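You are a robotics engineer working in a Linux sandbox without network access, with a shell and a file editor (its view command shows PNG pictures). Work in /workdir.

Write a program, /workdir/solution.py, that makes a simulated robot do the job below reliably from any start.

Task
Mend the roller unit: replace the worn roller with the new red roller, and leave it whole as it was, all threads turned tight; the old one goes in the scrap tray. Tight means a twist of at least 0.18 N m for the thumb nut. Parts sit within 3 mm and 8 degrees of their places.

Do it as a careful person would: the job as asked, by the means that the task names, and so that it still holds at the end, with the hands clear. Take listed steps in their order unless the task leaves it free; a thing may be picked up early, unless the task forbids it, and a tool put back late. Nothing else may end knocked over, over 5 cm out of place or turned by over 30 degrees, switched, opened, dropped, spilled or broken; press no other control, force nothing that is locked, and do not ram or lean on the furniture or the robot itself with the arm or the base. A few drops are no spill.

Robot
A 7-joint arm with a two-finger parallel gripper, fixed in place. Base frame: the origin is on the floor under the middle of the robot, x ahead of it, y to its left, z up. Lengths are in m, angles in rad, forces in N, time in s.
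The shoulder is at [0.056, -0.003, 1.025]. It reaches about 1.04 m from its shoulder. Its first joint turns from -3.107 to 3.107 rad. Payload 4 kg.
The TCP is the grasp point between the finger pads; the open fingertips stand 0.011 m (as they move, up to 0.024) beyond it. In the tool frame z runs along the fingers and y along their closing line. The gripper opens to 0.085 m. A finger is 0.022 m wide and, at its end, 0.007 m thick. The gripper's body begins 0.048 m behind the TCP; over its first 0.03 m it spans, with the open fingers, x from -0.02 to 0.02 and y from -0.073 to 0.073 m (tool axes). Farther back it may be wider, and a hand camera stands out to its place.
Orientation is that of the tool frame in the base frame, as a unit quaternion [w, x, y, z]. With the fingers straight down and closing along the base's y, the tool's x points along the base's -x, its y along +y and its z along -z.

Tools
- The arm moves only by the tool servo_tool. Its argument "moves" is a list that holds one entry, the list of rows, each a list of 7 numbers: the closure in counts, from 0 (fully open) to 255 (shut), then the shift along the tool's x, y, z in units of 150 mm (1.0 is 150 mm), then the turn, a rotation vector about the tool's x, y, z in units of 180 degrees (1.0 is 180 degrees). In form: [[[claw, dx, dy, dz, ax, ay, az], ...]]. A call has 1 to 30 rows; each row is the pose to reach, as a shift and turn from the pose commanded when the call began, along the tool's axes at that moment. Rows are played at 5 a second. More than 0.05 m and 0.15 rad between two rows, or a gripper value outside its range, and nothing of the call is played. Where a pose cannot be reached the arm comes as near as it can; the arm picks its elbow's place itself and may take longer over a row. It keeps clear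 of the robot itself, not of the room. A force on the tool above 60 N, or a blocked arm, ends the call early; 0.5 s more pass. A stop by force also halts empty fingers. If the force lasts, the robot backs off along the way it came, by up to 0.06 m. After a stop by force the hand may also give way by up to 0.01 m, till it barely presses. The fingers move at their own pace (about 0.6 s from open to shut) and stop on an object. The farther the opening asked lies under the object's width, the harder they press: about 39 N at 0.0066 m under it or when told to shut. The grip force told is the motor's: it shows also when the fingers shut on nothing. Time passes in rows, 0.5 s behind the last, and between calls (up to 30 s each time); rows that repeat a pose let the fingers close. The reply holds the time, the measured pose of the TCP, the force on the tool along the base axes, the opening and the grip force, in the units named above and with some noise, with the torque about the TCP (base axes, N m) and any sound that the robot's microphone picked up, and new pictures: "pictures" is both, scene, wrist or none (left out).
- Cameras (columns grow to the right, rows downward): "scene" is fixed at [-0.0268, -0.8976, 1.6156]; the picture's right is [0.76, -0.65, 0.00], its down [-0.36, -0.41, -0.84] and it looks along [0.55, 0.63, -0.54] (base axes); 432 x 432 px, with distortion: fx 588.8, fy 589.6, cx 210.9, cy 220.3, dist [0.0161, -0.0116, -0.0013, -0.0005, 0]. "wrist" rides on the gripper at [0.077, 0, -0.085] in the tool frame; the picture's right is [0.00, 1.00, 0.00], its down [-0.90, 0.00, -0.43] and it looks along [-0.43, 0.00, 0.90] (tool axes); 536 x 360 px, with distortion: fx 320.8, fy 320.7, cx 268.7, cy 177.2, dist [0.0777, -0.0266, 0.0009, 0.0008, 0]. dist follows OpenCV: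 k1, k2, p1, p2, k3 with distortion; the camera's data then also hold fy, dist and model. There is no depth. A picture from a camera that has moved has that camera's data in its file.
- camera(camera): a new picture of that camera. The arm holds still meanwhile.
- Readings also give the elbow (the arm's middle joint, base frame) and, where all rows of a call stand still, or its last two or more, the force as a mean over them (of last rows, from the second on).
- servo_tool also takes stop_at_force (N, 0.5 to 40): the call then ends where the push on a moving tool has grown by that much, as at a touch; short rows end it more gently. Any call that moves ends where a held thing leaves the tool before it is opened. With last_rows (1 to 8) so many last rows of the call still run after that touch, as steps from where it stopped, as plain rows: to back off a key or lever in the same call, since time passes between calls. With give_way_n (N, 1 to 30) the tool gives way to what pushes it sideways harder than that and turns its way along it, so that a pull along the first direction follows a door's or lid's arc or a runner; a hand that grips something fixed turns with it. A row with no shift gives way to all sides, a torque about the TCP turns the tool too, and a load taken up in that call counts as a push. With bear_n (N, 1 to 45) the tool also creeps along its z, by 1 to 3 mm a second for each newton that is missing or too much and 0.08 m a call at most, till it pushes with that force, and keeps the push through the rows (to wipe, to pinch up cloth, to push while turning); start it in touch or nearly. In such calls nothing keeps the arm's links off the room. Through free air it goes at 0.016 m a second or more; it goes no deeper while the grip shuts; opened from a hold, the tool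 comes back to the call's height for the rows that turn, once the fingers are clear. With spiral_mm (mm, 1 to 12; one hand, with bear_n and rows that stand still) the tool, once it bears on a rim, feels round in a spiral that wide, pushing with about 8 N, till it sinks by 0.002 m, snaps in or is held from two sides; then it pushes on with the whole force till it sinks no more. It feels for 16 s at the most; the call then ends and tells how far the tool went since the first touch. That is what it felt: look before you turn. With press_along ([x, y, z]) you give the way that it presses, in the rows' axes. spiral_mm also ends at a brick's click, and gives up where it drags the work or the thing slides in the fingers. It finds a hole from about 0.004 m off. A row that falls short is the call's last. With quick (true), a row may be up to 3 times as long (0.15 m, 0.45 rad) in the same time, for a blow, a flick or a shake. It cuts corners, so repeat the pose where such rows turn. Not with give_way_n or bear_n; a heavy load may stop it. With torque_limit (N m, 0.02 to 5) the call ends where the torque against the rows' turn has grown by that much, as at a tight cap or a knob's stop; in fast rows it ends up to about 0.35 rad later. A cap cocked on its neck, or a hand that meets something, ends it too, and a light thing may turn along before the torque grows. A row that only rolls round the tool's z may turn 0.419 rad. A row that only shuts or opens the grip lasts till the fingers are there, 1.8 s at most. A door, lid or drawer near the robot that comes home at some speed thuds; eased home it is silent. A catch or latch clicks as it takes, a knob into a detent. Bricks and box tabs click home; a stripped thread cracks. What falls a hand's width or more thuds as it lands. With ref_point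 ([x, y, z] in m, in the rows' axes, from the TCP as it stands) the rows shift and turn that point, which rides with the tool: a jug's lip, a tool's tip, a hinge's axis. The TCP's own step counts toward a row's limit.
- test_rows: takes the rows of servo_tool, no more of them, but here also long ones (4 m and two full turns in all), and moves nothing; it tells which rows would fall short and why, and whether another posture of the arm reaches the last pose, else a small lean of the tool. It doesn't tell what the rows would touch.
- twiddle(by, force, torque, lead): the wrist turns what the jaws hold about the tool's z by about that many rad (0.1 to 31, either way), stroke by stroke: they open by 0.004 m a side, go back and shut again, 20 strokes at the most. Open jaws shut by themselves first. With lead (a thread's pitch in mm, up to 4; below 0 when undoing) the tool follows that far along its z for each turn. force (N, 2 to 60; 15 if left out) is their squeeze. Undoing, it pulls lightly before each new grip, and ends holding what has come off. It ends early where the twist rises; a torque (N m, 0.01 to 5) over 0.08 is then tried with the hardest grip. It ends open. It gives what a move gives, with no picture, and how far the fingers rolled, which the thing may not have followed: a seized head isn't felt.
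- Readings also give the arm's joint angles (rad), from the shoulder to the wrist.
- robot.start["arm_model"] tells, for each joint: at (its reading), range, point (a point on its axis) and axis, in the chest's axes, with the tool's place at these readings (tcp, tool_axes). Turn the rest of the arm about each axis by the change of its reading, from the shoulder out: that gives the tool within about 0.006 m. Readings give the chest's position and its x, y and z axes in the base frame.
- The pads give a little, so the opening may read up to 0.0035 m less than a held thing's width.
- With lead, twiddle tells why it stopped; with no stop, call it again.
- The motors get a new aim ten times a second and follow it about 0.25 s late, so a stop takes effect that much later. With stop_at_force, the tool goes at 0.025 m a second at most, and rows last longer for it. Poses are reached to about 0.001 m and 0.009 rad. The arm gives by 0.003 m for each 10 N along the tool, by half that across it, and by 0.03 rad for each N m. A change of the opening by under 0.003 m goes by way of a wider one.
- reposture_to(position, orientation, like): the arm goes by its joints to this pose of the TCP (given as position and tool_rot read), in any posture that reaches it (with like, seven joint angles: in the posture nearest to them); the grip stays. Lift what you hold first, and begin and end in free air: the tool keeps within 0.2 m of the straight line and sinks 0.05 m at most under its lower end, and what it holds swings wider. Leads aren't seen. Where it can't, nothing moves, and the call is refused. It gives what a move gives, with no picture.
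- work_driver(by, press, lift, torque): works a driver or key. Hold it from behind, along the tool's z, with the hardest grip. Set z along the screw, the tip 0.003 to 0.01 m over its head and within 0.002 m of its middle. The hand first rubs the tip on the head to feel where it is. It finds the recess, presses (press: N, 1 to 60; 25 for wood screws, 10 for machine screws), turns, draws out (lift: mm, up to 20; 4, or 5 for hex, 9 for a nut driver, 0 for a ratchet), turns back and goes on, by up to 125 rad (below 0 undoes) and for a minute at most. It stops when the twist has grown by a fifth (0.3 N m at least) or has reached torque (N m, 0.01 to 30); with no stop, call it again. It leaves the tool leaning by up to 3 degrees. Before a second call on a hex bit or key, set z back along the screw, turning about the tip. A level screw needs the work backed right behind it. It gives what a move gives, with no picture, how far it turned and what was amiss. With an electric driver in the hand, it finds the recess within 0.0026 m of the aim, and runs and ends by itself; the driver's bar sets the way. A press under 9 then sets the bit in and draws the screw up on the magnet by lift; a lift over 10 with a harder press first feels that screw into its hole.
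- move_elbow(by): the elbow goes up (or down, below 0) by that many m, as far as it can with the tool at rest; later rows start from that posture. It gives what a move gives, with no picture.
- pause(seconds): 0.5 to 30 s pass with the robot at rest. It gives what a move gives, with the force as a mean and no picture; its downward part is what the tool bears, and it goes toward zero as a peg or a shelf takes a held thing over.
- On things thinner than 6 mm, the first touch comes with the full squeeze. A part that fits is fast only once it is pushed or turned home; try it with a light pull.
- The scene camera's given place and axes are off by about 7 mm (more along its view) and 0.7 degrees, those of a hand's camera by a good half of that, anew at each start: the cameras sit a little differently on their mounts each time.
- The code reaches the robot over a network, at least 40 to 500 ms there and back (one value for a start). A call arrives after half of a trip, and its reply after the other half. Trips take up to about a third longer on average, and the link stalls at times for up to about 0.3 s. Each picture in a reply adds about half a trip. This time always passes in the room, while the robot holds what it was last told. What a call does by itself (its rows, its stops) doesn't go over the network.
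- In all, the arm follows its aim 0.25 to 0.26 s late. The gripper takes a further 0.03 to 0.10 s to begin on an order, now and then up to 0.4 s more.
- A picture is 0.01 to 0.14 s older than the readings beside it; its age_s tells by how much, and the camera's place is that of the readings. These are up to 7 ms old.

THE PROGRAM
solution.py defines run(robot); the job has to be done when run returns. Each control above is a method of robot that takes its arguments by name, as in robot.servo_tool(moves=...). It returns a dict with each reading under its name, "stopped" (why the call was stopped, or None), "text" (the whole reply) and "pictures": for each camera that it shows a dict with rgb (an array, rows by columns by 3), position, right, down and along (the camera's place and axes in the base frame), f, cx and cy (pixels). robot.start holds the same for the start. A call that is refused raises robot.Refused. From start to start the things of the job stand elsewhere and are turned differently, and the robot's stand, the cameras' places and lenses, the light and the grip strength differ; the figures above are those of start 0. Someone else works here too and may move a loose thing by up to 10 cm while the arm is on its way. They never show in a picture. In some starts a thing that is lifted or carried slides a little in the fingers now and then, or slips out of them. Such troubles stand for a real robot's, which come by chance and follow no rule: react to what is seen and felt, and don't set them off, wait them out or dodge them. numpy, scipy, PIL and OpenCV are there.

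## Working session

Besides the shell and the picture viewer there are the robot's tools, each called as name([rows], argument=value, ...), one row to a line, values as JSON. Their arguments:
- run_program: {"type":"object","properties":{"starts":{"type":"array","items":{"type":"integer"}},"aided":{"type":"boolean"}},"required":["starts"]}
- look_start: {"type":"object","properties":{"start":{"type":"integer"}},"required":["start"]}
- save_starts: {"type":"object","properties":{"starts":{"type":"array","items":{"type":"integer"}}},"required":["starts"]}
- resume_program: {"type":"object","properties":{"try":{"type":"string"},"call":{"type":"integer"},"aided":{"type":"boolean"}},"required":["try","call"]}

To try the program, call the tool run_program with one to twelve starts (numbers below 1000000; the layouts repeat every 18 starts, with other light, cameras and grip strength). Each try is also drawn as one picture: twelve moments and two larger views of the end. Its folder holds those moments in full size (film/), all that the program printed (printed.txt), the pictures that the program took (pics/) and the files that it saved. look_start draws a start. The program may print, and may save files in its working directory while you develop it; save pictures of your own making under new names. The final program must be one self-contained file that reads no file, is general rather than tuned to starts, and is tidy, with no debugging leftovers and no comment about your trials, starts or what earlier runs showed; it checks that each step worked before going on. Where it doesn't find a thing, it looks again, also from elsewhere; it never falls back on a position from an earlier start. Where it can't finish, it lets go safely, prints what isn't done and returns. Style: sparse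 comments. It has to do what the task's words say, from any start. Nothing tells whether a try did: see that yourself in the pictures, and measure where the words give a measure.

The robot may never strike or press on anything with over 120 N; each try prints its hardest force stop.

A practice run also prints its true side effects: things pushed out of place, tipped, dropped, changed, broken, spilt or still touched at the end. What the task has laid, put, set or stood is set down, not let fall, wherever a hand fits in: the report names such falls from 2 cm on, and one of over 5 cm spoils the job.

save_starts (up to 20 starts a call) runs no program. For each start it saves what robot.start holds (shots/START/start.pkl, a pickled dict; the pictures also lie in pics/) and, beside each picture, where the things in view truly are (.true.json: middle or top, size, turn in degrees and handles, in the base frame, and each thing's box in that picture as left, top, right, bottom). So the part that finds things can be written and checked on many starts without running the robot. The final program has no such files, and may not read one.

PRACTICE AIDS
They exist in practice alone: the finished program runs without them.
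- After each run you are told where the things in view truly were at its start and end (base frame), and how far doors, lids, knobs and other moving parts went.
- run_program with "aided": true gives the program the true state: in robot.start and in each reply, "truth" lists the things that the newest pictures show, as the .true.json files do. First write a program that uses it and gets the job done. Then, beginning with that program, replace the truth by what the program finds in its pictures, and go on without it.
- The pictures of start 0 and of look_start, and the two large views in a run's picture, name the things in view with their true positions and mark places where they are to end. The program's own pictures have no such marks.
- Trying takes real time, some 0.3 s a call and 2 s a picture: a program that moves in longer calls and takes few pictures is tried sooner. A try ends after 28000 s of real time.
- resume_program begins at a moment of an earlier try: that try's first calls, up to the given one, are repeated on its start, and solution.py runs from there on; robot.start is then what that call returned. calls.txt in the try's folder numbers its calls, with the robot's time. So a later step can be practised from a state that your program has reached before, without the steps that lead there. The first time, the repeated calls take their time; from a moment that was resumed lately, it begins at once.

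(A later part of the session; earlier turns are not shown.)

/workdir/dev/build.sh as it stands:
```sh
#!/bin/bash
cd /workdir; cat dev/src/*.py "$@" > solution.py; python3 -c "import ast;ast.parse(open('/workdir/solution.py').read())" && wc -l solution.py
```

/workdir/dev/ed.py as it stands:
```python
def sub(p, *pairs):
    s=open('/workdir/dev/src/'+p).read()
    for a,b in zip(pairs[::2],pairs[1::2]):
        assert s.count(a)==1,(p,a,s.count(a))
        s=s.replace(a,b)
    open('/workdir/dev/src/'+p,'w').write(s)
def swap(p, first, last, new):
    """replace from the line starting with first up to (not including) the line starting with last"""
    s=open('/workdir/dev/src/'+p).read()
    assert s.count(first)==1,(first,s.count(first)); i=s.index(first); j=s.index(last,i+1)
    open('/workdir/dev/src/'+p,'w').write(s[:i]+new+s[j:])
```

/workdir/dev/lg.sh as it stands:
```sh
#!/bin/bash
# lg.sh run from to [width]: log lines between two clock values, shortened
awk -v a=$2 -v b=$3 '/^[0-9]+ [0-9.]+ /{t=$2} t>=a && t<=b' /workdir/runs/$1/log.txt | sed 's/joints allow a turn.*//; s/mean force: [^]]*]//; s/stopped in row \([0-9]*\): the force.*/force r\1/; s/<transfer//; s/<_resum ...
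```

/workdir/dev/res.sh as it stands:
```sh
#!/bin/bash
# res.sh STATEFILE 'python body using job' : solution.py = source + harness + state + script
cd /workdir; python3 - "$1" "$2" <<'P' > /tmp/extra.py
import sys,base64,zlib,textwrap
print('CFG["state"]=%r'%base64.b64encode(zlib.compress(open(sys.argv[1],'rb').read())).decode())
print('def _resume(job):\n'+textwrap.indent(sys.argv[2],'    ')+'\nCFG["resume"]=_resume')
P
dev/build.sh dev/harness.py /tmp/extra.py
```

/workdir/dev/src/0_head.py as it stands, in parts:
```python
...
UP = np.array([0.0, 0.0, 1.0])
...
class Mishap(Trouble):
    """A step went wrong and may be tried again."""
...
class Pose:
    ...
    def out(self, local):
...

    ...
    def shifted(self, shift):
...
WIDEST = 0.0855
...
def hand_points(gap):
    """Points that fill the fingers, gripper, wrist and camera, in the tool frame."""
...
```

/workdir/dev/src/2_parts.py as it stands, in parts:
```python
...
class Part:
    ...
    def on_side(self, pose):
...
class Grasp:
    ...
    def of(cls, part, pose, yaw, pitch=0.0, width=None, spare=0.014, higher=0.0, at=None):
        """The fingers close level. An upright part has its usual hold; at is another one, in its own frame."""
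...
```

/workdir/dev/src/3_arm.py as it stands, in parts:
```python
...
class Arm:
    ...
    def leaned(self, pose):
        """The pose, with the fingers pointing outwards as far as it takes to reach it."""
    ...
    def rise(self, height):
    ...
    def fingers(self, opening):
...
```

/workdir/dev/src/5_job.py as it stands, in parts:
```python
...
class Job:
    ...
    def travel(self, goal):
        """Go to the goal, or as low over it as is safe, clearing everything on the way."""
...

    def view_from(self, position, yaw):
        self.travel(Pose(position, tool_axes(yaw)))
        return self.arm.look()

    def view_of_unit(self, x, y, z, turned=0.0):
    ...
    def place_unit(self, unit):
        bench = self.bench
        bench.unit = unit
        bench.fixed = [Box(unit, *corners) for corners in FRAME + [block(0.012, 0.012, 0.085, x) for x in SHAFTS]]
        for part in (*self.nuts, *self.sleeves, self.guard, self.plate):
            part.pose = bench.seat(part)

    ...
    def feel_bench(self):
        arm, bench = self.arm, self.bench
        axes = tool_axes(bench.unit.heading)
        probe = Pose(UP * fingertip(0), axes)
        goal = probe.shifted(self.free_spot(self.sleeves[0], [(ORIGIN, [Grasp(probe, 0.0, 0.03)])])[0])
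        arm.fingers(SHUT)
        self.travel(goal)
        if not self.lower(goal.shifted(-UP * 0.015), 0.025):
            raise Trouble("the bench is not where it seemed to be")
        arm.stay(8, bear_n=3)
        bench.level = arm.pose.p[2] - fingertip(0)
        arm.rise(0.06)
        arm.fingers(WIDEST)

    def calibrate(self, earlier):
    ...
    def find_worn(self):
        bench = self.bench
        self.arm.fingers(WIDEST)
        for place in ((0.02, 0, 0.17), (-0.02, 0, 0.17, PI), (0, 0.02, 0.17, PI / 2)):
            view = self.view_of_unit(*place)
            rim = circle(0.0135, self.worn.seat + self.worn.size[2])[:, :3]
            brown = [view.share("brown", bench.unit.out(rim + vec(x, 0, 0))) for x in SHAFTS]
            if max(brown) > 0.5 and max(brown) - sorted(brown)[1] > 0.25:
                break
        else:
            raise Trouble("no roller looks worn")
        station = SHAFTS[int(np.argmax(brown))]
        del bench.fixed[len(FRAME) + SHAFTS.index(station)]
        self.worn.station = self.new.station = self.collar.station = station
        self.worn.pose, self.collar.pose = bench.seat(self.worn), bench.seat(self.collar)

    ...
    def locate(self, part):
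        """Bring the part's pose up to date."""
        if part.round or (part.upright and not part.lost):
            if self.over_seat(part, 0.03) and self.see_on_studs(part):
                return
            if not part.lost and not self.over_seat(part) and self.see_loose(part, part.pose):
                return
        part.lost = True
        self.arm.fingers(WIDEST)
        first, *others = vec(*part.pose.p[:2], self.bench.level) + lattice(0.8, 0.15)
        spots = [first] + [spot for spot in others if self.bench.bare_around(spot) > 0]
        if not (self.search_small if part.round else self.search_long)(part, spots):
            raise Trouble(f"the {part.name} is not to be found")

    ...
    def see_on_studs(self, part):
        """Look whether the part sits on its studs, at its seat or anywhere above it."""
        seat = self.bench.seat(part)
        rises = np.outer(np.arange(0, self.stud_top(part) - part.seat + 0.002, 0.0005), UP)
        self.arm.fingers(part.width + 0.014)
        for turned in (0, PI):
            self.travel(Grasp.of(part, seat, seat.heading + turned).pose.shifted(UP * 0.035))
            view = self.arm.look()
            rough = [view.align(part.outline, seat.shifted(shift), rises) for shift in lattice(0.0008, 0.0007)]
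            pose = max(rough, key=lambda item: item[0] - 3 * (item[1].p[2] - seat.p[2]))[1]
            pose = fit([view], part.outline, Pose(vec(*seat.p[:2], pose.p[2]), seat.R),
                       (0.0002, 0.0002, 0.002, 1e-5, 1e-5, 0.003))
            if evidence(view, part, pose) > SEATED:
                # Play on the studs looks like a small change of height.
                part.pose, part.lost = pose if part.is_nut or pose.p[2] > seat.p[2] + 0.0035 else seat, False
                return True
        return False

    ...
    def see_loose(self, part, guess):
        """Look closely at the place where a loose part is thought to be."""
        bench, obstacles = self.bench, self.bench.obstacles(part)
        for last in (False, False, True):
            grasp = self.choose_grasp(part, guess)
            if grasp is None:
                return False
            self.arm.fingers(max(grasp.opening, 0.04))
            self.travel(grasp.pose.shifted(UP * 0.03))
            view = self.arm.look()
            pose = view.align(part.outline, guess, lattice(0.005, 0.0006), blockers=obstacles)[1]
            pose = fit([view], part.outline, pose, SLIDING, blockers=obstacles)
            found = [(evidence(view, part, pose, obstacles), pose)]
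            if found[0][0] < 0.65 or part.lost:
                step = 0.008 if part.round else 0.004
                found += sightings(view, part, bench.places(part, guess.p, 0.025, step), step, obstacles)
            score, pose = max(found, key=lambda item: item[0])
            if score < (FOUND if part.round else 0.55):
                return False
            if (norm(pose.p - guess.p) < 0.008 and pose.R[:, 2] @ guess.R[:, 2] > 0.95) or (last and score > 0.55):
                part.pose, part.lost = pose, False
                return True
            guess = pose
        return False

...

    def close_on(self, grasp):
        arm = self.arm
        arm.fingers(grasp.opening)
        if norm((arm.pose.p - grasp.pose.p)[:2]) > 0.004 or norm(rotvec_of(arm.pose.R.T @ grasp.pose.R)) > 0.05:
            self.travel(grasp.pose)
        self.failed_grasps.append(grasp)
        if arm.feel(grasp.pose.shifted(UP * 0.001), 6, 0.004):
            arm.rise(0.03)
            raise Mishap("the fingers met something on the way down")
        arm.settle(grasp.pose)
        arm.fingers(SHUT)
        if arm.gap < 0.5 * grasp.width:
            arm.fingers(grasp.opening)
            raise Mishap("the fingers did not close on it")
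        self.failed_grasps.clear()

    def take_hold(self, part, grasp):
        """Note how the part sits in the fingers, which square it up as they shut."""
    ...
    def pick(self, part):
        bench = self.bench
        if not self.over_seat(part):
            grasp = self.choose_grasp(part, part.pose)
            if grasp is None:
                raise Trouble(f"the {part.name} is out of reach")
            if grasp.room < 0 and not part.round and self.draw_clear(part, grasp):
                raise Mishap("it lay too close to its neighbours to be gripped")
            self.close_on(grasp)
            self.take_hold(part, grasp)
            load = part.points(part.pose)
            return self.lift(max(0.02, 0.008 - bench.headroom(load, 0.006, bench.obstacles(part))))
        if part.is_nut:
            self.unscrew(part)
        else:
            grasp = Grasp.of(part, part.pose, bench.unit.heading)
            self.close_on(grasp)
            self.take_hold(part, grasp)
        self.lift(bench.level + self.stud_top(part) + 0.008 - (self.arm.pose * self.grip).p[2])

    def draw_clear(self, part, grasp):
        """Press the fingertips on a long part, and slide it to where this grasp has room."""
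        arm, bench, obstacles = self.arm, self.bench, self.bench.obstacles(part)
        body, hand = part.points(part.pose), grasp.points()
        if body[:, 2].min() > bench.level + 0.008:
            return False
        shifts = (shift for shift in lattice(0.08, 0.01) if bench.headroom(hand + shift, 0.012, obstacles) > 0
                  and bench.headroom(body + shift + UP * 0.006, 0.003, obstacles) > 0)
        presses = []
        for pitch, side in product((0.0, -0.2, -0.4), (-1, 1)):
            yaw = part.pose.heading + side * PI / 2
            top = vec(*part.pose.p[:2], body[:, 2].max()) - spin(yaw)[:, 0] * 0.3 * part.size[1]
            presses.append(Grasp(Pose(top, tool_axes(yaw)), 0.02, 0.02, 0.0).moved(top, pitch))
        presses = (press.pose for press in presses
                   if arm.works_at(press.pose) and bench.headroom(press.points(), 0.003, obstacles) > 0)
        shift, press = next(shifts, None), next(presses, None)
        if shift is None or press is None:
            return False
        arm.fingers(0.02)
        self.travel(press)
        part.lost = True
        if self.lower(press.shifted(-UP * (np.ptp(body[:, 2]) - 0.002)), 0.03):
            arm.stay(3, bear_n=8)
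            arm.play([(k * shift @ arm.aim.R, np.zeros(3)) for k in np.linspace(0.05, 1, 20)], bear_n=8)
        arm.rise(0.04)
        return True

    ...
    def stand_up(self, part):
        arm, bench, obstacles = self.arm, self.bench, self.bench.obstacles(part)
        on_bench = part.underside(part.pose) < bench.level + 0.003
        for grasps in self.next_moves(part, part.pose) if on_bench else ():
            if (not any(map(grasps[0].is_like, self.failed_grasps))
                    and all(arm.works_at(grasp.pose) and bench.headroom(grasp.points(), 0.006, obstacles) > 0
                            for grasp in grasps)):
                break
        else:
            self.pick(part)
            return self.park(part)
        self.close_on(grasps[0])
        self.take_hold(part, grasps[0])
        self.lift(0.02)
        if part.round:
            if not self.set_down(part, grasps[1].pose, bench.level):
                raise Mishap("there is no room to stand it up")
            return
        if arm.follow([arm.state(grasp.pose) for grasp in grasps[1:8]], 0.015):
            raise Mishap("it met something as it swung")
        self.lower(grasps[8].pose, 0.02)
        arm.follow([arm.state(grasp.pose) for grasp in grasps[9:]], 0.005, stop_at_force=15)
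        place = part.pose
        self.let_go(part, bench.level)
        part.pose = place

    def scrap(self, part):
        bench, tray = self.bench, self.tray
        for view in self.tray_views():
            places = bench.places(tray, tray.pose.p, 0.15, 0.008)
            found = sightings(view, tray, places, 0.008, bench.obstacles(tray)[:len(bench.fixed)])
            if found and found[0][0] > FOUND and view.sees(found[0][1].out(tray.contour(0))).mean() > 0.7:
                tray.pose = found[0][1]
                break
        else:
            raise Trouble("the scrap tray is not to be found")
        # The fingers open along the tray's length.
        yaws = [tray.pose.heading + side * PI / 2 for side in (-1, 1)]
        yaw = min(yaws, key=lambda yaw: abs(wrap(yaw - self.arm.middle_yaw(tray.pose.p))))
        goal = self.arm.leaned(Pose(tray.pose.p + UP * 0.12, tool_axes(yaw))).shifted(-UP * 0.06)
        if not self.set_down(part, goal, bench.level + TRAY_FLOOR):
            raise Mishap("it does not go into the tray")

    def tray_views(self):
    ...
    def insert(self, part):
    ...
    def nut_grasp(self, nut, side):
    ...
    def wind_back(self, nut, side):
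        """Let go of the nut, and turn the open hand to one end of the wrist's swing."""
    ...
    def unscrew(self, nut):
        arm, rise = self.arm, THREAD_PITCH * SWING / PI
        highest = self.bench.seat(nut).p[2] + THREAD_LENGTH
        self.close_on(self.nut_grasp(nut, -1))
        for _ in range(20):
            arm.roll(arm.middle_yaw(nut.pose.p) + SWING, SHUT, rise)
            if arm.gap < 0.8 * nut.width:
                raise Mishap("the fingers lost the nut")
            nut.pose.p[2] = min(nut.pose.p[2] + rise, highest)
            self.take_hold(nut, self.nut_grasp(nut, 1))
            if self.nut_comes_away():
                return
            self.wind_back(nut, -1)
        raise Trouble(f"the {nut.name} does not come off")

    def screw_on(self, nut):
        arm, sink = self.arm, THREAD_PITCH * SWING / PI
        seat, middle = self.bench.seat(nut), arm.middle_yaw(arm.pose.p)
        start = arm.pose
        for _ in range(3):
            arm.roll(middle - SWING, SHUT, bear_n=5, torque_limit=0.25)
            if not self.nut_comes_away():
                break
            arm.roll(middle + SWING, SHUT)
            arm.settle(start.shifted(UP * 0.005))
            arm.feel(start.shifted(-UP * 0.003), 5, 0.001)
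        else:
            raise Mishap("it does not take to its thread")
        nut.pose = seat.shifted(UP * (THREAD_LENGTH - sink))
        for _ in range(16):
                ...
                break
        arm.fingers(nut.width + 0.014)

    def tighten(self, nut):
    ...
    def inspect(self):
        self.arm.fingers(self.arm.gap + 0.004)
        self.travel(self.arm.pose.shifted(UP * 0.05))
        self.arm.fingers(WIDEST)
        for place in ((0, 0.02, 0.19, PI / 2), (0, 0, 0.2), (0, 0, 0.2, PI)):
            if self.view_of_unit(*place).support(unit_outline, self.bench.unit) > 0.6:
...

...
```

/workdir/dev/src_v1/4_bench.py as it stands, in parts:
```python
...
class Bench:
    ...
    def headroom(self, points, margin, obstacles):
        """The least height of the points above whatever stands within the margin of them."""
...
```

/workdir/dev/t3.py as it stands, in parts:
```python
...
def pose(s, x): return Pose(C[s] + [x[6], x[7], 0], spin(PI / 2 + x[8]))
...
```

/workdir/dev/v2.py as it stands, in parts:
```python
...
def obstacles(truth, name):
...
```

```bash
cd /workdir; dev/lg.sh 021_start12 0 730 230 | grep -v "lookouts" | sed 's/J\[[^]]*\]//'; grep PIC runs/021_start12/log.txt | sed -n 's/.*\(PIC [^ ]*\).*\(finger guard [^;]*\).*/\1 \2/p' | awk 'NR%3==1'; echo; dev/lg.sh 022_start12 0 1e9 230 | grep -v "lookouts" | sed 's/J\[[^]]*\]//'; grep PIC runs/022_start12/log.txt | sed -n 's/.*\(PIC [^ ]*\).*\(finger guard [^;]*\).*/\1 \2/p'
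```

```text
1 485.1 fingers<locate 2  [0.6307, -0.099, 0.9598] yaw -1.571 tilt 0.003  F [0.5, 0.5, 0.5] gap 0.0852 0.0 
     ev tumbled finger guard 0.91 [ 0.5551 -0.0803  0.7535] h 1.248 tilt 120
9 522.5 fingers<close_on<pick<stand_up 2  [0.6316, -0.0989, 0.959] yaw -1.574 tilt 0.003  F [0.4, 0.0, -0.1] gap 0.0252 0.1 
10 528.5 travel<close_on<pick<stand_up 24  [0.5617, -0.1294, 0.8337] yaw 2.223 tilt 0.006  F [-0.5, -0.7, 0.5] gap 0.0252 0.0 
11 531.5 travel<close_on<pick<stand_up 10  [0.5343, -0.1417, 0.8223] yaw 1.247 tilt 0.011  F [0.1, -0.2, 0.0] gap 0.0252 0.0 
12 534.9 feel<close_on<pick<stand_up 12 {'saf': 6} [0.5334, -0.1396, 0.7786] yaw 1.247 tilt 0.010  F [0.1, 0.5, 1.5] gap 0.0252 0.0 
13 536.1 settle<close_on<pick<stand_up 1  [0.5333, -0.1417, 0.7783] yaw 1.247 tilt 0.012  F [0.3, 0.2, 0.5] gap 0.0252 0.1 
14 537.2 settle<close_on<pick<stand_up 1  [0.5333, -0.1416, 0.7782] yaw 1.247 tilt 0.011  F [0.0, 1.0, 1.0] gap 0.0252 0.0 
15 538.4 settle<close_on<pick<stand_up 1  [0.5344, -0.1404, 0.777] yaw 1.247 tilt 0.011  F [-0.2, -0.3, 0.2] gap 0.0252 0.1 
16 540.0 fingers<close_on<pick<stand_up 2  [0.5346, -0.1409, 0.7782] yaw 1.247 tilt 0.006  F [0.0, 0.6, 2.4] gap 0.0044 36.0 
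17 541.5 fingers<close_on<pick<stand_up 2  [0.534, -0.1405, 0.777] yaw 1.247 tilt 0.006  F [-0.4, -0.8, 0.2] gap 0.0263 0.1 
## 542 call 17 finger guard: the fingers did not close on it
18 543.3 fingers<locate 2  [0.5341, -0.1405, 0.7772] yaw 1.247 tilt 0.006  F [0.9, -0.2, 0.6] gap 0.0848 0.0 
     ev tumbled finger guard 0.91 [ 0.565  -0.0835  0.7522] h 1.202 tilt 120
25 568.6 fingers<close_on<pick<stand_up 2  [0.5475, -0.0767, 0.9599] yaw -1.568 tilt 0.000  F [-0.6, 0.8, -0.5] gap 0.0259 0.0 
26 574.5 travel<close_on<pick<stand_up 24  [0.5382, -0.134, 0.8336] yaw 2.188 tilt 0.006  F [-0.4, 1.3, 0.5] gap 0.0259 0.1 
27 577.5 travel<close_on<pick<stand_up 10  [0.536, -0.1561, 0.8214] yaw 1.205 tilt 0.000  F [0.5, -0.7, -0.4] gap 0.0259 0.0 
28 580.6 feel<close_on<pick<stand_up 11 {'saf': 6} [0.5365, -0.1569, 0.7781] yaw 1.198 tilt 0.000  F [0.3, 0.6, 0.2] gap 0.0259 0.0 
29 581.8 settle<close_on<pick<stand_up 1  [0.5367, -0.1554, 0.7773] yaw 1.198 tilt 0.000  F [-0.9, 0.3, -0.3] gap 0.0259 0.0 
30 583.0 settle<close_on<pick<stand_up 1  [0.5359, -0.1562, 0.7765] yaw 1.198 tilt 0.000  F [-0.1, -0.5, -0.4] gap 0.0259 0.0 
31 584.7 fingers<close_on<pick<stand_up 2  [0.5367, -0.1563, 0.7781] yaw 1.210 tilt 0.003  F [-0.3, 0.3, 3.4] gap 0.0042 36.4 
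32 586.3 fingers<close_on<pick<stand_up 2  [0.5363, -0.1563, 0.7765] yaw 1.201 tilt 0.002  F [0.3, 0.1, 0.9] gap 0.0259 0.0 
## 586 call 32 finger guard: the fingers did not close on it
33 588.5 fingers<locate 2  [0.5363, -0.1563, 0.7765] yaw 1.201 tilt 0.002  F [0.7, -0.3, -0.9] gap 0.0852 0.1 
     ev tumbled finger guard 0.91 [ 0.5754 -0.0878  0.7516] h 1.160 tilt 120
40 613.6 fingers<close_on<pick<stand_up 2  [0.5573, -0.0798, 0.9608] yaw -1.571 tilt 0.006  F [-0.3, 0.6, -0.1] gap 0.0253 0.1 
41 616.8 travel<close_on<pick<stand_up 11  [0.5433, -0.1592, 0.821] yaw -1.981 tilt 0.009  F [0.3, 0.5, 0.3] gap 0.0253 0.1 
42 620.2 feel<close_on<pick<stand_up 12 {'saf': 6} [0.5429, -0.1594, 0.7767] yaw -1.979 tilt 0.004  F [-0.3, 0.0, 0.0] gap 0.0253 0.0 
43 621.4 settle<close_on<pick<stand_up 1  [0.5429, -0.1595, 0.7757] yaw -1.979 tilt 0.004  F [-0.2, 0.1, 0.5] gap 0.0253 0.1 
44 623.2 fingers<close_on<pick<stand_up 2  [0.5438, -0.159, 0.7765] yaw -1.979 tilt 0.004  F [0.7, 0.9, 1.1] gap 0.0041 36.3 
45 624.7 fingers<close_on<pick<stand_up 2  [0.5429, -0.1593, 0.7754] yaw -1.979 tilt 0.004  F [0.8, 0.2, 0.1] gap 0.0262 0.2 
## 625 call 45 finger guard: the fingers did not close on it
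46 626.5 fingers<locate 2  [0.543, -0.1594, 0.7755] yaw -1.979 tilt 0.008  F [0.0, 0.4, 0.1] gap 0.0848 0.0 
     ev tumbled finger guard 0.91 [ 0.585  -0.0919  0.7527] h 1.126 tilt 120
54 656.7 fingers<close_on<pick<stand_up 2  [0.568, -0.0844, 0.9605] yaw -1.568 tilt 0.003  F [-0.6, 0.5, -0.4] gap 0.0257 0.0 
55 662.6 travel<close_on<pick<stand_up 24  [0.5555, -0.1377, 0.8368] yaw 2.212 tilt 0.008  F [0.4, 0.0, 0.0] gap 0.0257 0.2 
56 665.8 travel<close_on<pick<stand_up 11  [0.5503, -0.1624, 0.8209] yaw 1.127 tilt 0.006  F [0.1, 0.5, -0.1] gap 0.0257 0.1 
57 669.0 feel<close_on<pick<stand_up 11 {'saf': 6} [0.5502, -0.1618, 0.7783] yaw 1.129 tilt 0.006  F [-0.8, 0.3, 0.8] gap 0.0257 0.2 
58 670.2 settle<close_on<pick<stand_up 1  [0.5499, -0.162, 0.7776] yaw 1.122 tilt 0.006  F [0.3, 0.1, -0.3] gap 0.0257 0.0 
59 671.3 settle<close_on<pick<stand_up 1  [0.5499, -0.162, 0.7777] yaw 1.122 tilt 0.004  F [-0.3, -0.1, 0.4] gap 0.0257 0.1 
60 672.5 settle<close_on<pick<stand_up 1  [0.5509, -0.1622, 0.7762] yaw 1.122 tilt 0.004  F [0.7, -0.4, 0.7] gap 0.0257 0.1 
61 674.1 fingers<close_on<pick<stand_up 2  [0.55, -0.1617, 0.7778] yaw 1.143 tilt 0.008  F [-3.4, -0.5, 2.6] gap 0.0047 36.9 
62 676.5 fingers<close_on<pick<stand_up 2  [0.549, -0.1612, 0.7778] yaw 1.155 tilt 0.013  F [0.0, -0.1, 0.0] gap 0.0262 0.0 
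## 676 call 62 finger guard: the fingers did not close on it
63 678.3 fingers<locate 2  [0.5489, -0.1612, 0.7778] yaw 1.155 tilt 0.013  F [0.7, 0.8, 1.0] gap 0.0854 0.0 
## 681 call 64 finger guard: the arm falls short
     ev tumbled finger guard 0.91 [ 0.5885 -0.0936  0.7517] h 1.163 tilt 120
71 705.2 fingers<close_on<pick<stand_up 2  [0.5776, -0.088, 0.9589] yaw -1.568 tilt 0.002  F [1.1, -0.7, 1.1] gap 0.0255 0.0 
72 711.2 travel<close_on<pick<stand_up 24  [0.5662, -0.1335, 0.8372] yaw 2.239 tilt 0.084  F [-0.1, -0.6, -1.1] gap 0.0261 0.1 
73 714.4 travel<close_on<pick<stand_up 11  [0.5624, -0.1528, 0.8216] yaw 1.157 tilt 0.122  F [-0.1, -0.1, 0.3] gap 0.0261 0.0 
74 717.8 feel<close_on<pick<stand_up 12 {'saf': 6} [0.5613, -0.1527, 0.7766] yaw 1.160 tilt 0.123  F [0.2, -0.4, -0.7] gap 0.0255 0.0 
75 718.9 settle<close_on<pick<stand_up 1  [0.5612, -0.1534, 0.7756] yaw 1.167 tilt 0.121  F [-0.4, -0.2, -0.3] gap 0.0261 0.0 
76 720.1 settle<close_on<pick<stand_up 1  [0.5622, -0.1528, 0.7762] yaw 1.167 tilt 0.123  F [0.3, -0.2, -0.5] gap 0.0261 0.1 
77 721.7 fingers<close_on<pick<stand_up 2  [0.56, -0.1519, 0.7768] yaw 1.189 tilt 0.123  F [-4.1, 0.8, 3.0] gap 0.0045 36.5 
78 724.1 fingers<close_on<pick<stand_up 2  [0.5596, -0.152, 0.7769] yaw 1.197 tilt 0.124  F [0.0, -0.5, 0.2] gap 0.026 0.1 
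## 724 call 78 finger guard: the fingers did not close on it
79 725.9 fingers<locate 2  [0.5595, -0.152, 0.7769] yaw 1.197 tilt 0.124  F [0.2, 0.0, 0.0] gap 0.0852 0.0 
PIC 001_lookouts finger guard [0.555, -0.08, 0.752] y-108.0 t119
PIC 004_lookouts finger guard [0.565, -0.084, 0.752] y-111.0 t119
PIC 007_lookouts finger guard [0.575, -0.088, 0.752] y-114.0 t119
PIC 010_lookouts finger guard [0.585, -0.092, 0.752] y-116.0 t119
PIC 013_lookouts finger guard [0.589, -0.094, 0.752] y-113.0 t119
PIC 016_lookouts finger guard [0.592, -0.095, 0.752] y-111.0 t119
PIC 019_lookouts finger guard [0.596, -0.096, 0.752] y-109.0 t119
PIC 022_lookouts finger guard [0.598, -0.098, 0.752] y-108.0 t119
PIC 025_lookouts finger guard [0.601, -0.099, 0.752] y-106.0 t119

1 485.1 fingers<locate 2  [0.631, -0.0992, 0.9594] yaw -1.574 tilt 0.004  F [0.5, 0.5, 0.5] gap 0.0852 0.0 
     ev tumbled finger guard 0.86 [ 0.6421 -0.1     0.8508] h -1.575 tilt 64
9 519.1 fingers<close_on<pick<stand_up 2  [0.6318, -0.099, 0.9587] yaw -1.568 tilt 0.003  F [0.0, 0.8, -0.2] gap 0.0217 0.0 
10 525.0 travel<close_on<pick<stand_up 24  [0.6491, -0.1505, 0.8957] yaw 2.219 tilt 0.008  F [1.0, -0.3, -0.6] gap 0.0217 0.0 
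11 527.4 travel<close_on<pick<stand_up 7  [0.6538, -0.1642, 0.8957] yaw 1.564 tilt 0.003  F [-0.3, -0.6, -0.4] gap 0.0217 0.1 
12 529.8 feel<close_on<pick<stand_up 7 {'saf': 6} [0.6539, -0.1645, 0.8689] yaw 1.565 tilt 0.000  F [-0.3, -0.7, -0.3] gap 0.0217 0.1 
13 531.0 settle<close_on<pick<stand_up 1  [0.6542, -0.1646, 0.8675] yaw 1.565 tilt 0.003  F [0.5, 0.0, -0.9] gap 0.0217 0.2 
14 532.5 fingers<close_on<pick<stand_up 2  [0.6515, -0.165, 0.8683] yaw 1.568 tilt 0.007  F [-5.6, 0.0, 2.2] gap 0.0039 35.7 
15 534.5 fingers<close_on<pick<stand_up 2  [0.6512, -0.165, 0.8683] yaw 1.568 tilt 0.009  F [-0.4, 0.2, -0.8] gap 0.022 0.0 
## 534 call 15 finger guard: the fingers did not close on it
16 536.3 fingers<locate 2  [0.6512, -0.1651, 0.8684] yaw 1.568 tilt 0.009  F [-0.7, 1.2, 0.2] gap 0.0851 0.1 
     ev tumbled finger guard 0.84 [ 0.6429 -0.1003  0.8502] h -1.578 tilt 78
23 567.8 fingers<close_on<pick<stand_up 2  [0.6505, -0.1006, 0.9594] yaw -1.574 tilt 0.004  F [0.5, 0.5, -0.1] gap 0.0212 0.1 
24 570.1 travel<close_on<pick<stand_up 6  [0.6514, -0.1644, 0.899] yaw -1.582 tilt 0.004  F [0.1, 0.1, 0.0] gap 0.0212 0.1 
25 572.5 feel<close_on<pick<stand_up 7 {'saf': 6} [0.6528, -0.1651, 0.8714] yaw -1.574 tilt 0.012  F [-0.3, -0.7, -0.3] gap 0.0212 0.0 
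26 574.2 fingers<close_on<pick<stand_up 2  [0.6516, -0.1646, 0.8725] yaw -1.574 tilt 0.010  F [-2.9, -0.8, 1.6] gap 0.0043 36.2 
27 577.2 feel<lift<pick<stand_up 10 {'saf': 8} [0.6507, -0.1631, 0.91] yaw -1.574 tilt 0.010  F [0.3, -0.5, 0.0] gap 0.0043 36.2 
28 582.3 travel<set_down<park<stand_up 20  [0.3856, -0.12, 0.8254] yaw -3.139 tilt 0.869  F [0.1, 0.6, -0.2] gap 0.0043 35.4 
29 585.7 feel<lower<set_down<park<stand_up 12 {'saf': 4} [0.387, -0.1202, 0.7776] yaw -3.139 tilt 0.869  F [-1.2, 0.3, -0.3] gap 0.0043 35.8 
30 588.7 feel<lower<set_down<park<stand_up 12 {'saf': 3} [0.3855, -0.1196, 0.7678] yaw -3.139 tilt 0.869  F [-0.1, 0.4, 0.1] gap 0.0043 35.5 STOP force r10
31 590.8 fingers<let_go<set_down<park<stand_up 2  [0.3855, -0.1195, 0.768] yaw -3.139 tilt 0.869  F [-0.4, -0.6, 0.3] gap 0.0161 0.1 
32 593.3 feel<let_go<set_down<park<stand_up 8 {'saf': 20} [0.3863, -0.15, 0.7926] yaw -3.139 tilt 0.869  F [0.2, 0.2, 0.2] gap 0.0161 0.0 
33 595.1 fingers<locate 2  [0.3863, -0.1498, 0.7925] yaw -3.137 tilt 0.869  F [-0.3, -0.3, -0.2] gap 0.0847 0.0 
     ev tumbled finger guard 0.96 [ 0.4502 -0.097   0.7507] h -0.003 tilt 1
## 613 call 39 parked
PIC 001_lookouts finger guard [0.642, -0.1, 0.851] y-90.0 t63
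PIC 002_lookouts finger guard [0.642, -0.1, 0.851] y-90.0 t63
PIC 003_lookouts finger guard [0.642, -0.1, 0.851] y-90.0 t63
PIC 004_lookouts finger guard [0.643, -0.1, 0.85] y-90.0 t79
PIC 005_lookouts finger guard [0.643, -0.1, 0.85] y-90.0 t79
PIC 006_lookouts finger guard [0.643, -0.1, 0.85] y-90.0 t79
PIC 007_lookouts finger guard [0.45, -0.097, 0.75] y180.0 t0
PIC 008_lookouts finger guard [0.45, -0.097, 0.75] y180.0 t0
PIC 009_lookouts finger guard [0.45, -0.097, 0.75] y180.0 t0
```

View /workdir/runs/021_start12/film.png

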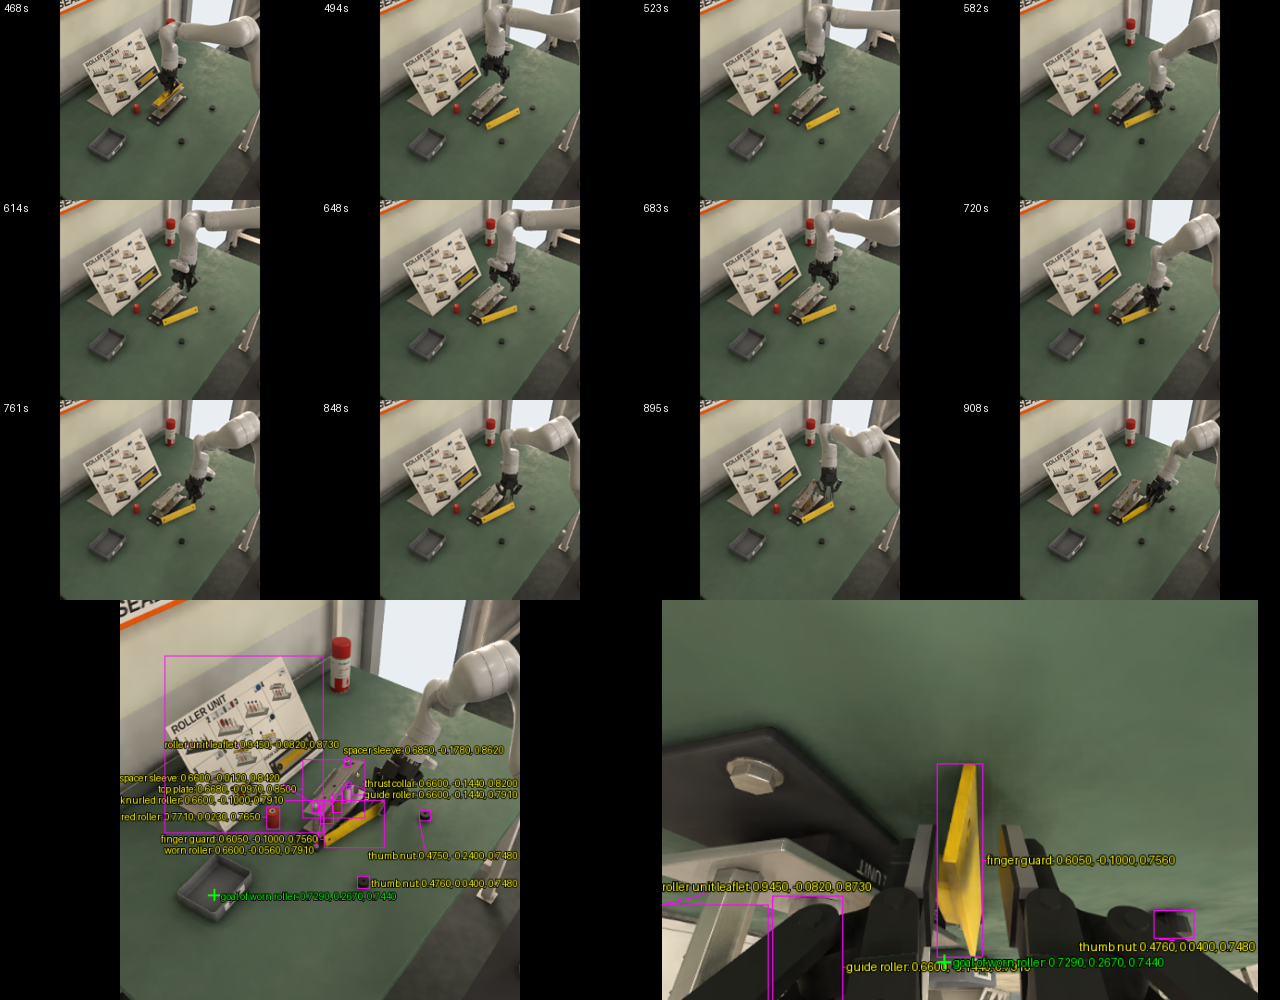

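```bash
cd /workdir; grep -n "fingers(" dev/src/5_job.py; cat > /tmp/e.py <<'E'
import sys; sys.path.insert(0,'/workdir/dev')
from ed import *
J='5_job.py'; P='2_parts.py'
sub(J,'''    def view_from(self, position, yaw):
        self.travel(''','''    def spread(self, opening):
        """Set the empty fingers, first rising clear of whatever they would meet as they open."""
        arm, bench = self.arm, self.bench
        if opening > arm.gap + 0.004:
            room = bench.headroom(arm.pose.out(hand_points(opening)), 0.005, bench.obstacles())
            if room < 0:
                arm.rise(min(0.005 - room, 0.15))
        arm.fingers(opening)

    def view_from(self, position, yaw):
        self.spread(WIDEST)
        self.travel(''')
sub(J,'''        arm.rise(0.06)
        arm.fingers(WIDEST)
''','''        arm.rise(0.06)
''')
sub(J,'''        bench = self.bench
        self.arm.fingers(WIDEST)
        for place in ((0.02''','''        bench = self.bench
        for place in ((0.02''')
sub(J,'''        part.lost = True
        self.arm.fingers(WIDEST)
''','''        part.lost = True
''')
sub(J,'''                    self.arm.fingers(WIDEST)
                    self.travel(self.arm.leaned(goal))''','''                    self.spread(WIDEST)
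                    self.travel(self.arm.leaned(goal))''')
sub(J,'''        self.arm.fingers(part.width + 0.014)
        for turned in''','''        self.spread(part.width + 0.014)
        for turned in''')
sub(J,'self.arm.fingers(max(grasp.opening, 0.04))','self.spread(max(grasp.opening, 0.04))')
sub(J,'''    def close_on(self, grasp):
        arm = self.arm
        arm.fingers(grasp.opening)
''','''    def close_on(self, part, grasp):
        arm = self.arm
        self.spread(grasp.opening)
''','''        if arm.gap < 0.5 * grasp.width:
            arm.fingers(grasp.opening)
            raise Mishap("the fingers did not close on it")
        self.failed_grasps.clear()
''','''        if arm.gap < (0.002 if part.on_side(part.pose) else 0.5 * grasp.width):
            arm.fingers(grasp.opening)
            arm.rise(0.03)
            raise Mishap("the fingers did not close on it")
        self.failed_grasps.clear()
        self.take_hold(part, grasp)
''','''            self.close_on(grasp)
            self.take_hold(part, grasp)
            load''','''            self.close_on(part, grasp)
            load''','''            grasp = Grasp.of(part, part.pose, bench.unit.heading)
            self.close_on(grasp)
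            self.take_hold(part, grasp)
''','''            self.close_on(part, Grasp.of(part, part.pose, bench.unit.heading))
''','''        self.close_on(grasps[0])
        self.take_hold(part, grasps[0])
''','''        self.close_on(part, grasps[0])
''','self.close_on(self.nut_grasp(nut, -1))','self.close_on(nut, self.nut_grasp(nut, -1))',
'''            if arm.gap < 0.8 * nut.width:
                raise Mishap("the fingers lost the nut")
''','''            if arm.gap < 0.8 * nut.width:
                self.wind_back(nut, -1)
                raise Mishap("the fingers lost the nut")
''',
'''        arm.fingers(0.02)
        self.travel(press)''','''        self.spread(0.02)
        self.travel(press)''',
'''        arm.fingers(nut.width + 0.014)
        self.travel(grasp)''','''        self.spread(nut.width + 0.014)
        self.travel(grasp)''',
'''        self.travel(self.arm.pose.shifted(UP * 0.05))
        self.arm.fingers(WIDEST)
''','''        self.travel(self.arm.pose.shifted(UP * 0.05))
''',
'''        for view in self.tray_views():''','''        for view in self.tray_views():''')
E
python3 /tmp/e.py; grep -n "view_from\|view_of_unit" dev/src/5_job.py
```

```text
97:        arm.fingers(WIDEST)
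161:        arm.fingers(SHUT)
168:        arm.fingers(WIDEST)
200:        self.arm.fingers(WIDEST)
238:        self.arm.fingers(WIDEST)
250:                    self.arm.fingers(WIDEST)
294:        self.arm.fingers(part.width + 0.014)
318:            self.arm.fingers(max(grasp.opening, 0.04))
381:        arm.fingers(grasp.opening)
389:        arm.fingers(SHUT)
391:            arm.fingers(grasp.opening)
447:        arm.fingers(0.02)
462:        self.arm.fingers(self.arm.gap + 0.012)
500:        arm.fingers(arm.gap + 0.012)
649:            arm.fingers(part.width + 0.014)
706:        arm.fingers(nut.width + 0.014)
711:        arm.fingers(nut.width + 0.014)
749:        self.arm.fingers(self.arm.gap + 0.004)
751:        self.arm.fingers(WIDEST)
766:        arm.fingers(max(arm.opening, min(arm.gap + 0.012, WIDEST)))
89:    def view_from(self, position, yaw):
94:    def view_of_unit(self, x, y, z, turned=0.0):
95:        return self.view_from(self.bench.unit.out([x, y, z]), self.bench.unit.heading + turned)
183:        views = [self.view_of_unit(*place) for place in ((-0.05, 0, 0.2), (0.088, 0, 0.165), (0, 0.02, 0.19, PI / 2),
210:            view = self.view_of_unit(*place)
609:            yield self.view_from(self.tray.pose.p + self.bench.unit.R @ vec(x, y, 0.19), heading + turned)
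758:            if self.view_of_unit(*place).support(unit_outline, self.bench.unit) > 0.6:
```

```bash
cd /workdir; cat > /tmp/e.py <<'E'
import sys; sys.path.insert(0,'/workdir/dev')
from ed import *
J='5_job.py'; P='2_parts.py'
sub(J,'''    def view_from(self, position, yaw):
        self.spread(WIDEST)
''','''    def view_from(self, position, yaw):
''','''    def view_of_unit(self, x, y, z, turned=0.0):
''','''    def view_of_unit(self, x, y, z, turned=0.0):
        self.spread(WIDEST)
''','''        if opening > arm.gap + 0.004:
            room = bench.headroom(arm.pose.out(hand_points(opening)), 0.005, bench.obstacles())
            if room < 0:
                arm.rise(min(0.005 - room, 0.15))
        arm.fingers(opening)
''','''        room = bench.headroom(arm.pose.out(hand_points(opening)), 0.005, bench.obstacles())
        if opening > arm.gap + 0.004 and room < 0:
            if arm.opening < arm.gap - 0.002:
                arm.fingers(arm.gap + 0.006)
            arm.rise(min(0.005 - room, 0.15))
        arm.fingers(opening)
''','''                self.wind_back(nut, -1)
                raise Mishap("the fingers lost''','''                raise Mishap("the fingers lost''',
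'''        self.arm.fingers(self.arm.gap + 0.004)
        self.travel(self.arm.pose.shifted(UP * 0.05))
''','')
E
python3 /tmp/e.py; dev/res.sh /tmp/s12_guard.st 'p = job.guard
p.pose, p.lost = Pose(job.arm.pose.p, np.eye(3)), True
job.transfer(p, job.is_aside, job.park); print("parked")'
```

```text
1794 solution.py
```

resume_program(try="016_start12", call=156, aided=true)

```text
start 12: the program ran to its end; ended at 575 s after 29 calls; force stops 0; side effects: none; picture: runs/023_start12/film.png
truly, at the start (base frame, m): red roller middle [0.771, 0.023, 0.765], turned 121.0 degrees; knurled roller middle [0.66, -0.1, 0.791], turned -90.0 degrees; guide roller middle [0.66, -0.144, 0.791], turned -90.0 degrees; top plate middle [0.66, -0.1, 0.834], turned -90.0 degrees; finger guard middle [0.66, -0.1, 0.855], turned -90.0 degrees; thumb nut middle [0.66, -0.012, 0.857], turned -90.0 degrees; thumb nut middle [0.66, -0.188, 0.857], turned -90.0 degrees; worn roller middle [0.66, -0.056, 0.791], turned -90.0 degrees; unit scrap top [0.729, 0.267, 0.744], turned -84.0 degrees
truly, at the end (base frame, m): red roller middle [0.771, 0.023, 0.765], turned 121.0 degrees; knurled roller middle [0.66, -0.1, 0.791], turned -90.0 degrees; guide roller middle [0.66, -0.144, 0.791], turned -90.0 degrees; top plate middle [0.66, -0.1, 0.834], turned -90.0 degrees; finger guard middle [0.45, -0.099, 0.75], turned 0.0 degrees; spacer sleeve middle [0.66, -0.012, 0.838], turned -89.0 degrees; spacer sleeve middle [0.66, -0.188, 0.838], turned -90.0 degrees; thumb nut middle [0.476, 0.04, 0.748], turned 91.0 degrees; thumb nut middle [0.475, -0.24, 0.748], turned -53.0 degrees; worn roller middle [0.66, -0.056, 0.791], turned -90.0 degrees; unit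 scrap top [0.729, 0.267, 0.744], turned -84.0 degrees
574 parked
clock 574 calls 29 pics 6
```

```bash
cd /workdir; dev/lg.sh 023_start12 0 730 230 | grep -v "lookouts" | sed 's/J\[[^]]*\]//' | head -60; dev/res.sh /tmp/s12_plate.st 'p = job.plate
p.pose, p.lost = Pose(job.arm.pose.p, np.eye(3)), True
job.transfer(p, job.is_aside, job.park); print("parked")'
```

```text
     ev tumbled finger guard 0.92 [ 0.555  -0.08    0.7531] h 1.249 tilt 120
9 518.6 fingers<spread<close_on<pick<stand_up 2  [0.6311, -0.0988, 0.9594] yaw -1.568 tilt 0.003  F [0.4, 0.0, -0.1] gap 0.0252 0.1 
10 524.5 travel<close_on<pick<stand_up 24  [0.5612, -0.1294, 0.8338] yaw 2.226 tilt 0.004  F [1.0, -0.3, -0.6] gap 0.0252 0.0 
11 527.5 travel<close_on<pick<stand_up 10  [0.5345, -0.1412, 0.822] yaw 1.244 tilt 0.006  F [-0.3, -0.6, -0.4] gap 0.0252 0.1 
12 530.6 feel<close_on<pick<stand_up 11 {'saf': 6} [0.5335, -0.1395, 0.7788] yaw 1.247 tilt 0.006  F [-0.1, -0.7, -0.4] gap 0.0252 0.1 
13 531.8 settle<close_on<pick<stand_up 1  [0.5344, -0.1405, 0.7779] yaw 1.247 tilt 0.006  F [0.5, 0.0, -0.9] gap 0.0252 0.2 
14 533.0 settle<close_on<pick<stand_up 1  [0.5335, -0.141, 0.778] yaw 1.247 tilt 0.006  F [-0.5, -0.2, -0.3] gap 0.0252 0.0 
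15 534.3 settle<close_on<pick<stand_up 1  [0.5339, -0.1408, 0.7768] yaw 1.251 tilt 0.000  F [-0.7, -0.4, 0.4] gap 0.0252 0.1 
16 535.9 fingers<close_on<pick<stand_up 2  [0.5344, -0.1409, 0.7782] yaw 1.251 tilt 0.000  F [1.0, 1.2, 3.2] gap 0.0042 35.7 
17 538.1 feel<lift<pick<stand_up 6 {'saf': 8} [0.535, -0.141, 0.799] yaw 1.251 tilt 0.000  F [0.3, 0.2, 0.5] gap 0.0042 36.0 
18 543.6 travel<set_down<park<stand_up 22  [0.5135, -0.1184, 0.8273] yaw 3.139 tilt 0.871  F [-0.4, 0.3, -0.4] gap 0.0042 35.7 
19 547.2 feel<lower<set_down<park<stand_up 13 {'saf': 4} [0.5138, -0.1192, 0.7777] yaw 3.136 tilt 0.871  F [0.0, -1.2, -1.1] gap 0.0042 35.7 
20 550.4 feel<lower<set_down<park<stand_up 13 {'saf': 3} [0.5136, -0.1187, 0.7661] yaw 3.140 tilt 0.871  F [-0.7, -0.1, 0.1] gap 0.0042 36.0 STOP force r11
21 551.9 fingers<let_go<set_down<park<stand_up 2  [0.5135, -0.1181, 0.7667] yaw -3.142 tilt 0.871  F [1.2, -0.3, 2.0] gap 0.0155 0.1 
22 554.5 feel<let_go<set_down<park<stand_up 8 {'saf': 20} [0.5151, -0.1475, 0.7916] yaw 3.140 tilt 0.871  F [-0.6, 0.1, 0.5] gap 0.0161 0.1 
     ev tumbled finger guard 0.96 [ 0.4502 -0.0988  0.752 ] h 0.005 tilt 0
## 574 call 29 parked
1794 solution.py
```

resume_program(try="010_start12", call=204, aided=true)

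```text
start 12: the program ran to its end; ended at 846 s after 76 calls; force stops 1, the hardest at 60 N; side effects: none; picture: runs/024_start12/film.png
truly, at the start (base frame, m): red roller middle [0.771, 0.023, 0.765], turned 121.0 degrees; knurled roller middle [0.66, -0.1, 0.791], turned -90.0 degrees; guide roller middle [0.66, -0.144, 0.791], turned -90.0 degrees; top plate middle [0.66, -0.1, 0.834], turned -90.0 degrees; finger guard middle [0.66, -0.1, 0.855], turned -90.0 degrees; thumb nut middle [0.66, -0.012, 0.857], turned -90.0 degrees; thumb nut middle [0.66, -0.188, 0.857], turned -90.0 degrees; worn roller middle [0.66, -0.056, 0.791], turned -90.0 degrees; unit scrap top [0.729, 0.267, 0.744], turned -84.0 degrees
truly, at the end (base frame, m): red roller middle [0.771, 0.023, 0.765], turned 121.0 degrees; knurled roller middle [0.66, -0.1, 0.791], turned -90.0 degrees; guide roller middle [0.66, -0.144, 0.791], turned -90.0 degrees; thrust collar middle [0.66, -0.056, 0.82], turned -90.0 degrees; thrust collar middle [0.66, -0.1, 0.82], turned -90.0 degrees; thrust collar middle [0.66, -0.144, 0.82], turned -90.0 degrees; top plate middle [0.542, -0.075, 0.748], turned 90.0 degrees; finger guard middle [0.45, -0.1, 0.75], turned -90.0 degrees; spacer sleeve middle [0.531, 0.039, 0.747], turned -94.0 degrees; spacer sleeve middle [0.535, -0.237, 0.747], turned -90.0 degrees; thumb nut middle [0.476, 0.04, 0.748], turned 91.0 degrees; thumb nut middle [0.475, -0.24, 0.748], turned -53.0 degrees; worn roller middle [0.66, -0.056, 0.791], turned -90.0 degrees; unit scrap top [0.729, 0.267, 0.744], turned -84.0 degrees; roller unit leaflet middle [0.945, -0.082, 0.873], turned -89.0 degrees
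645 top plate: it lay too close to its neighbours to be gripped
704 top plate: the arm falls short
846 parked
clock 846 calls 76 pics 15
```

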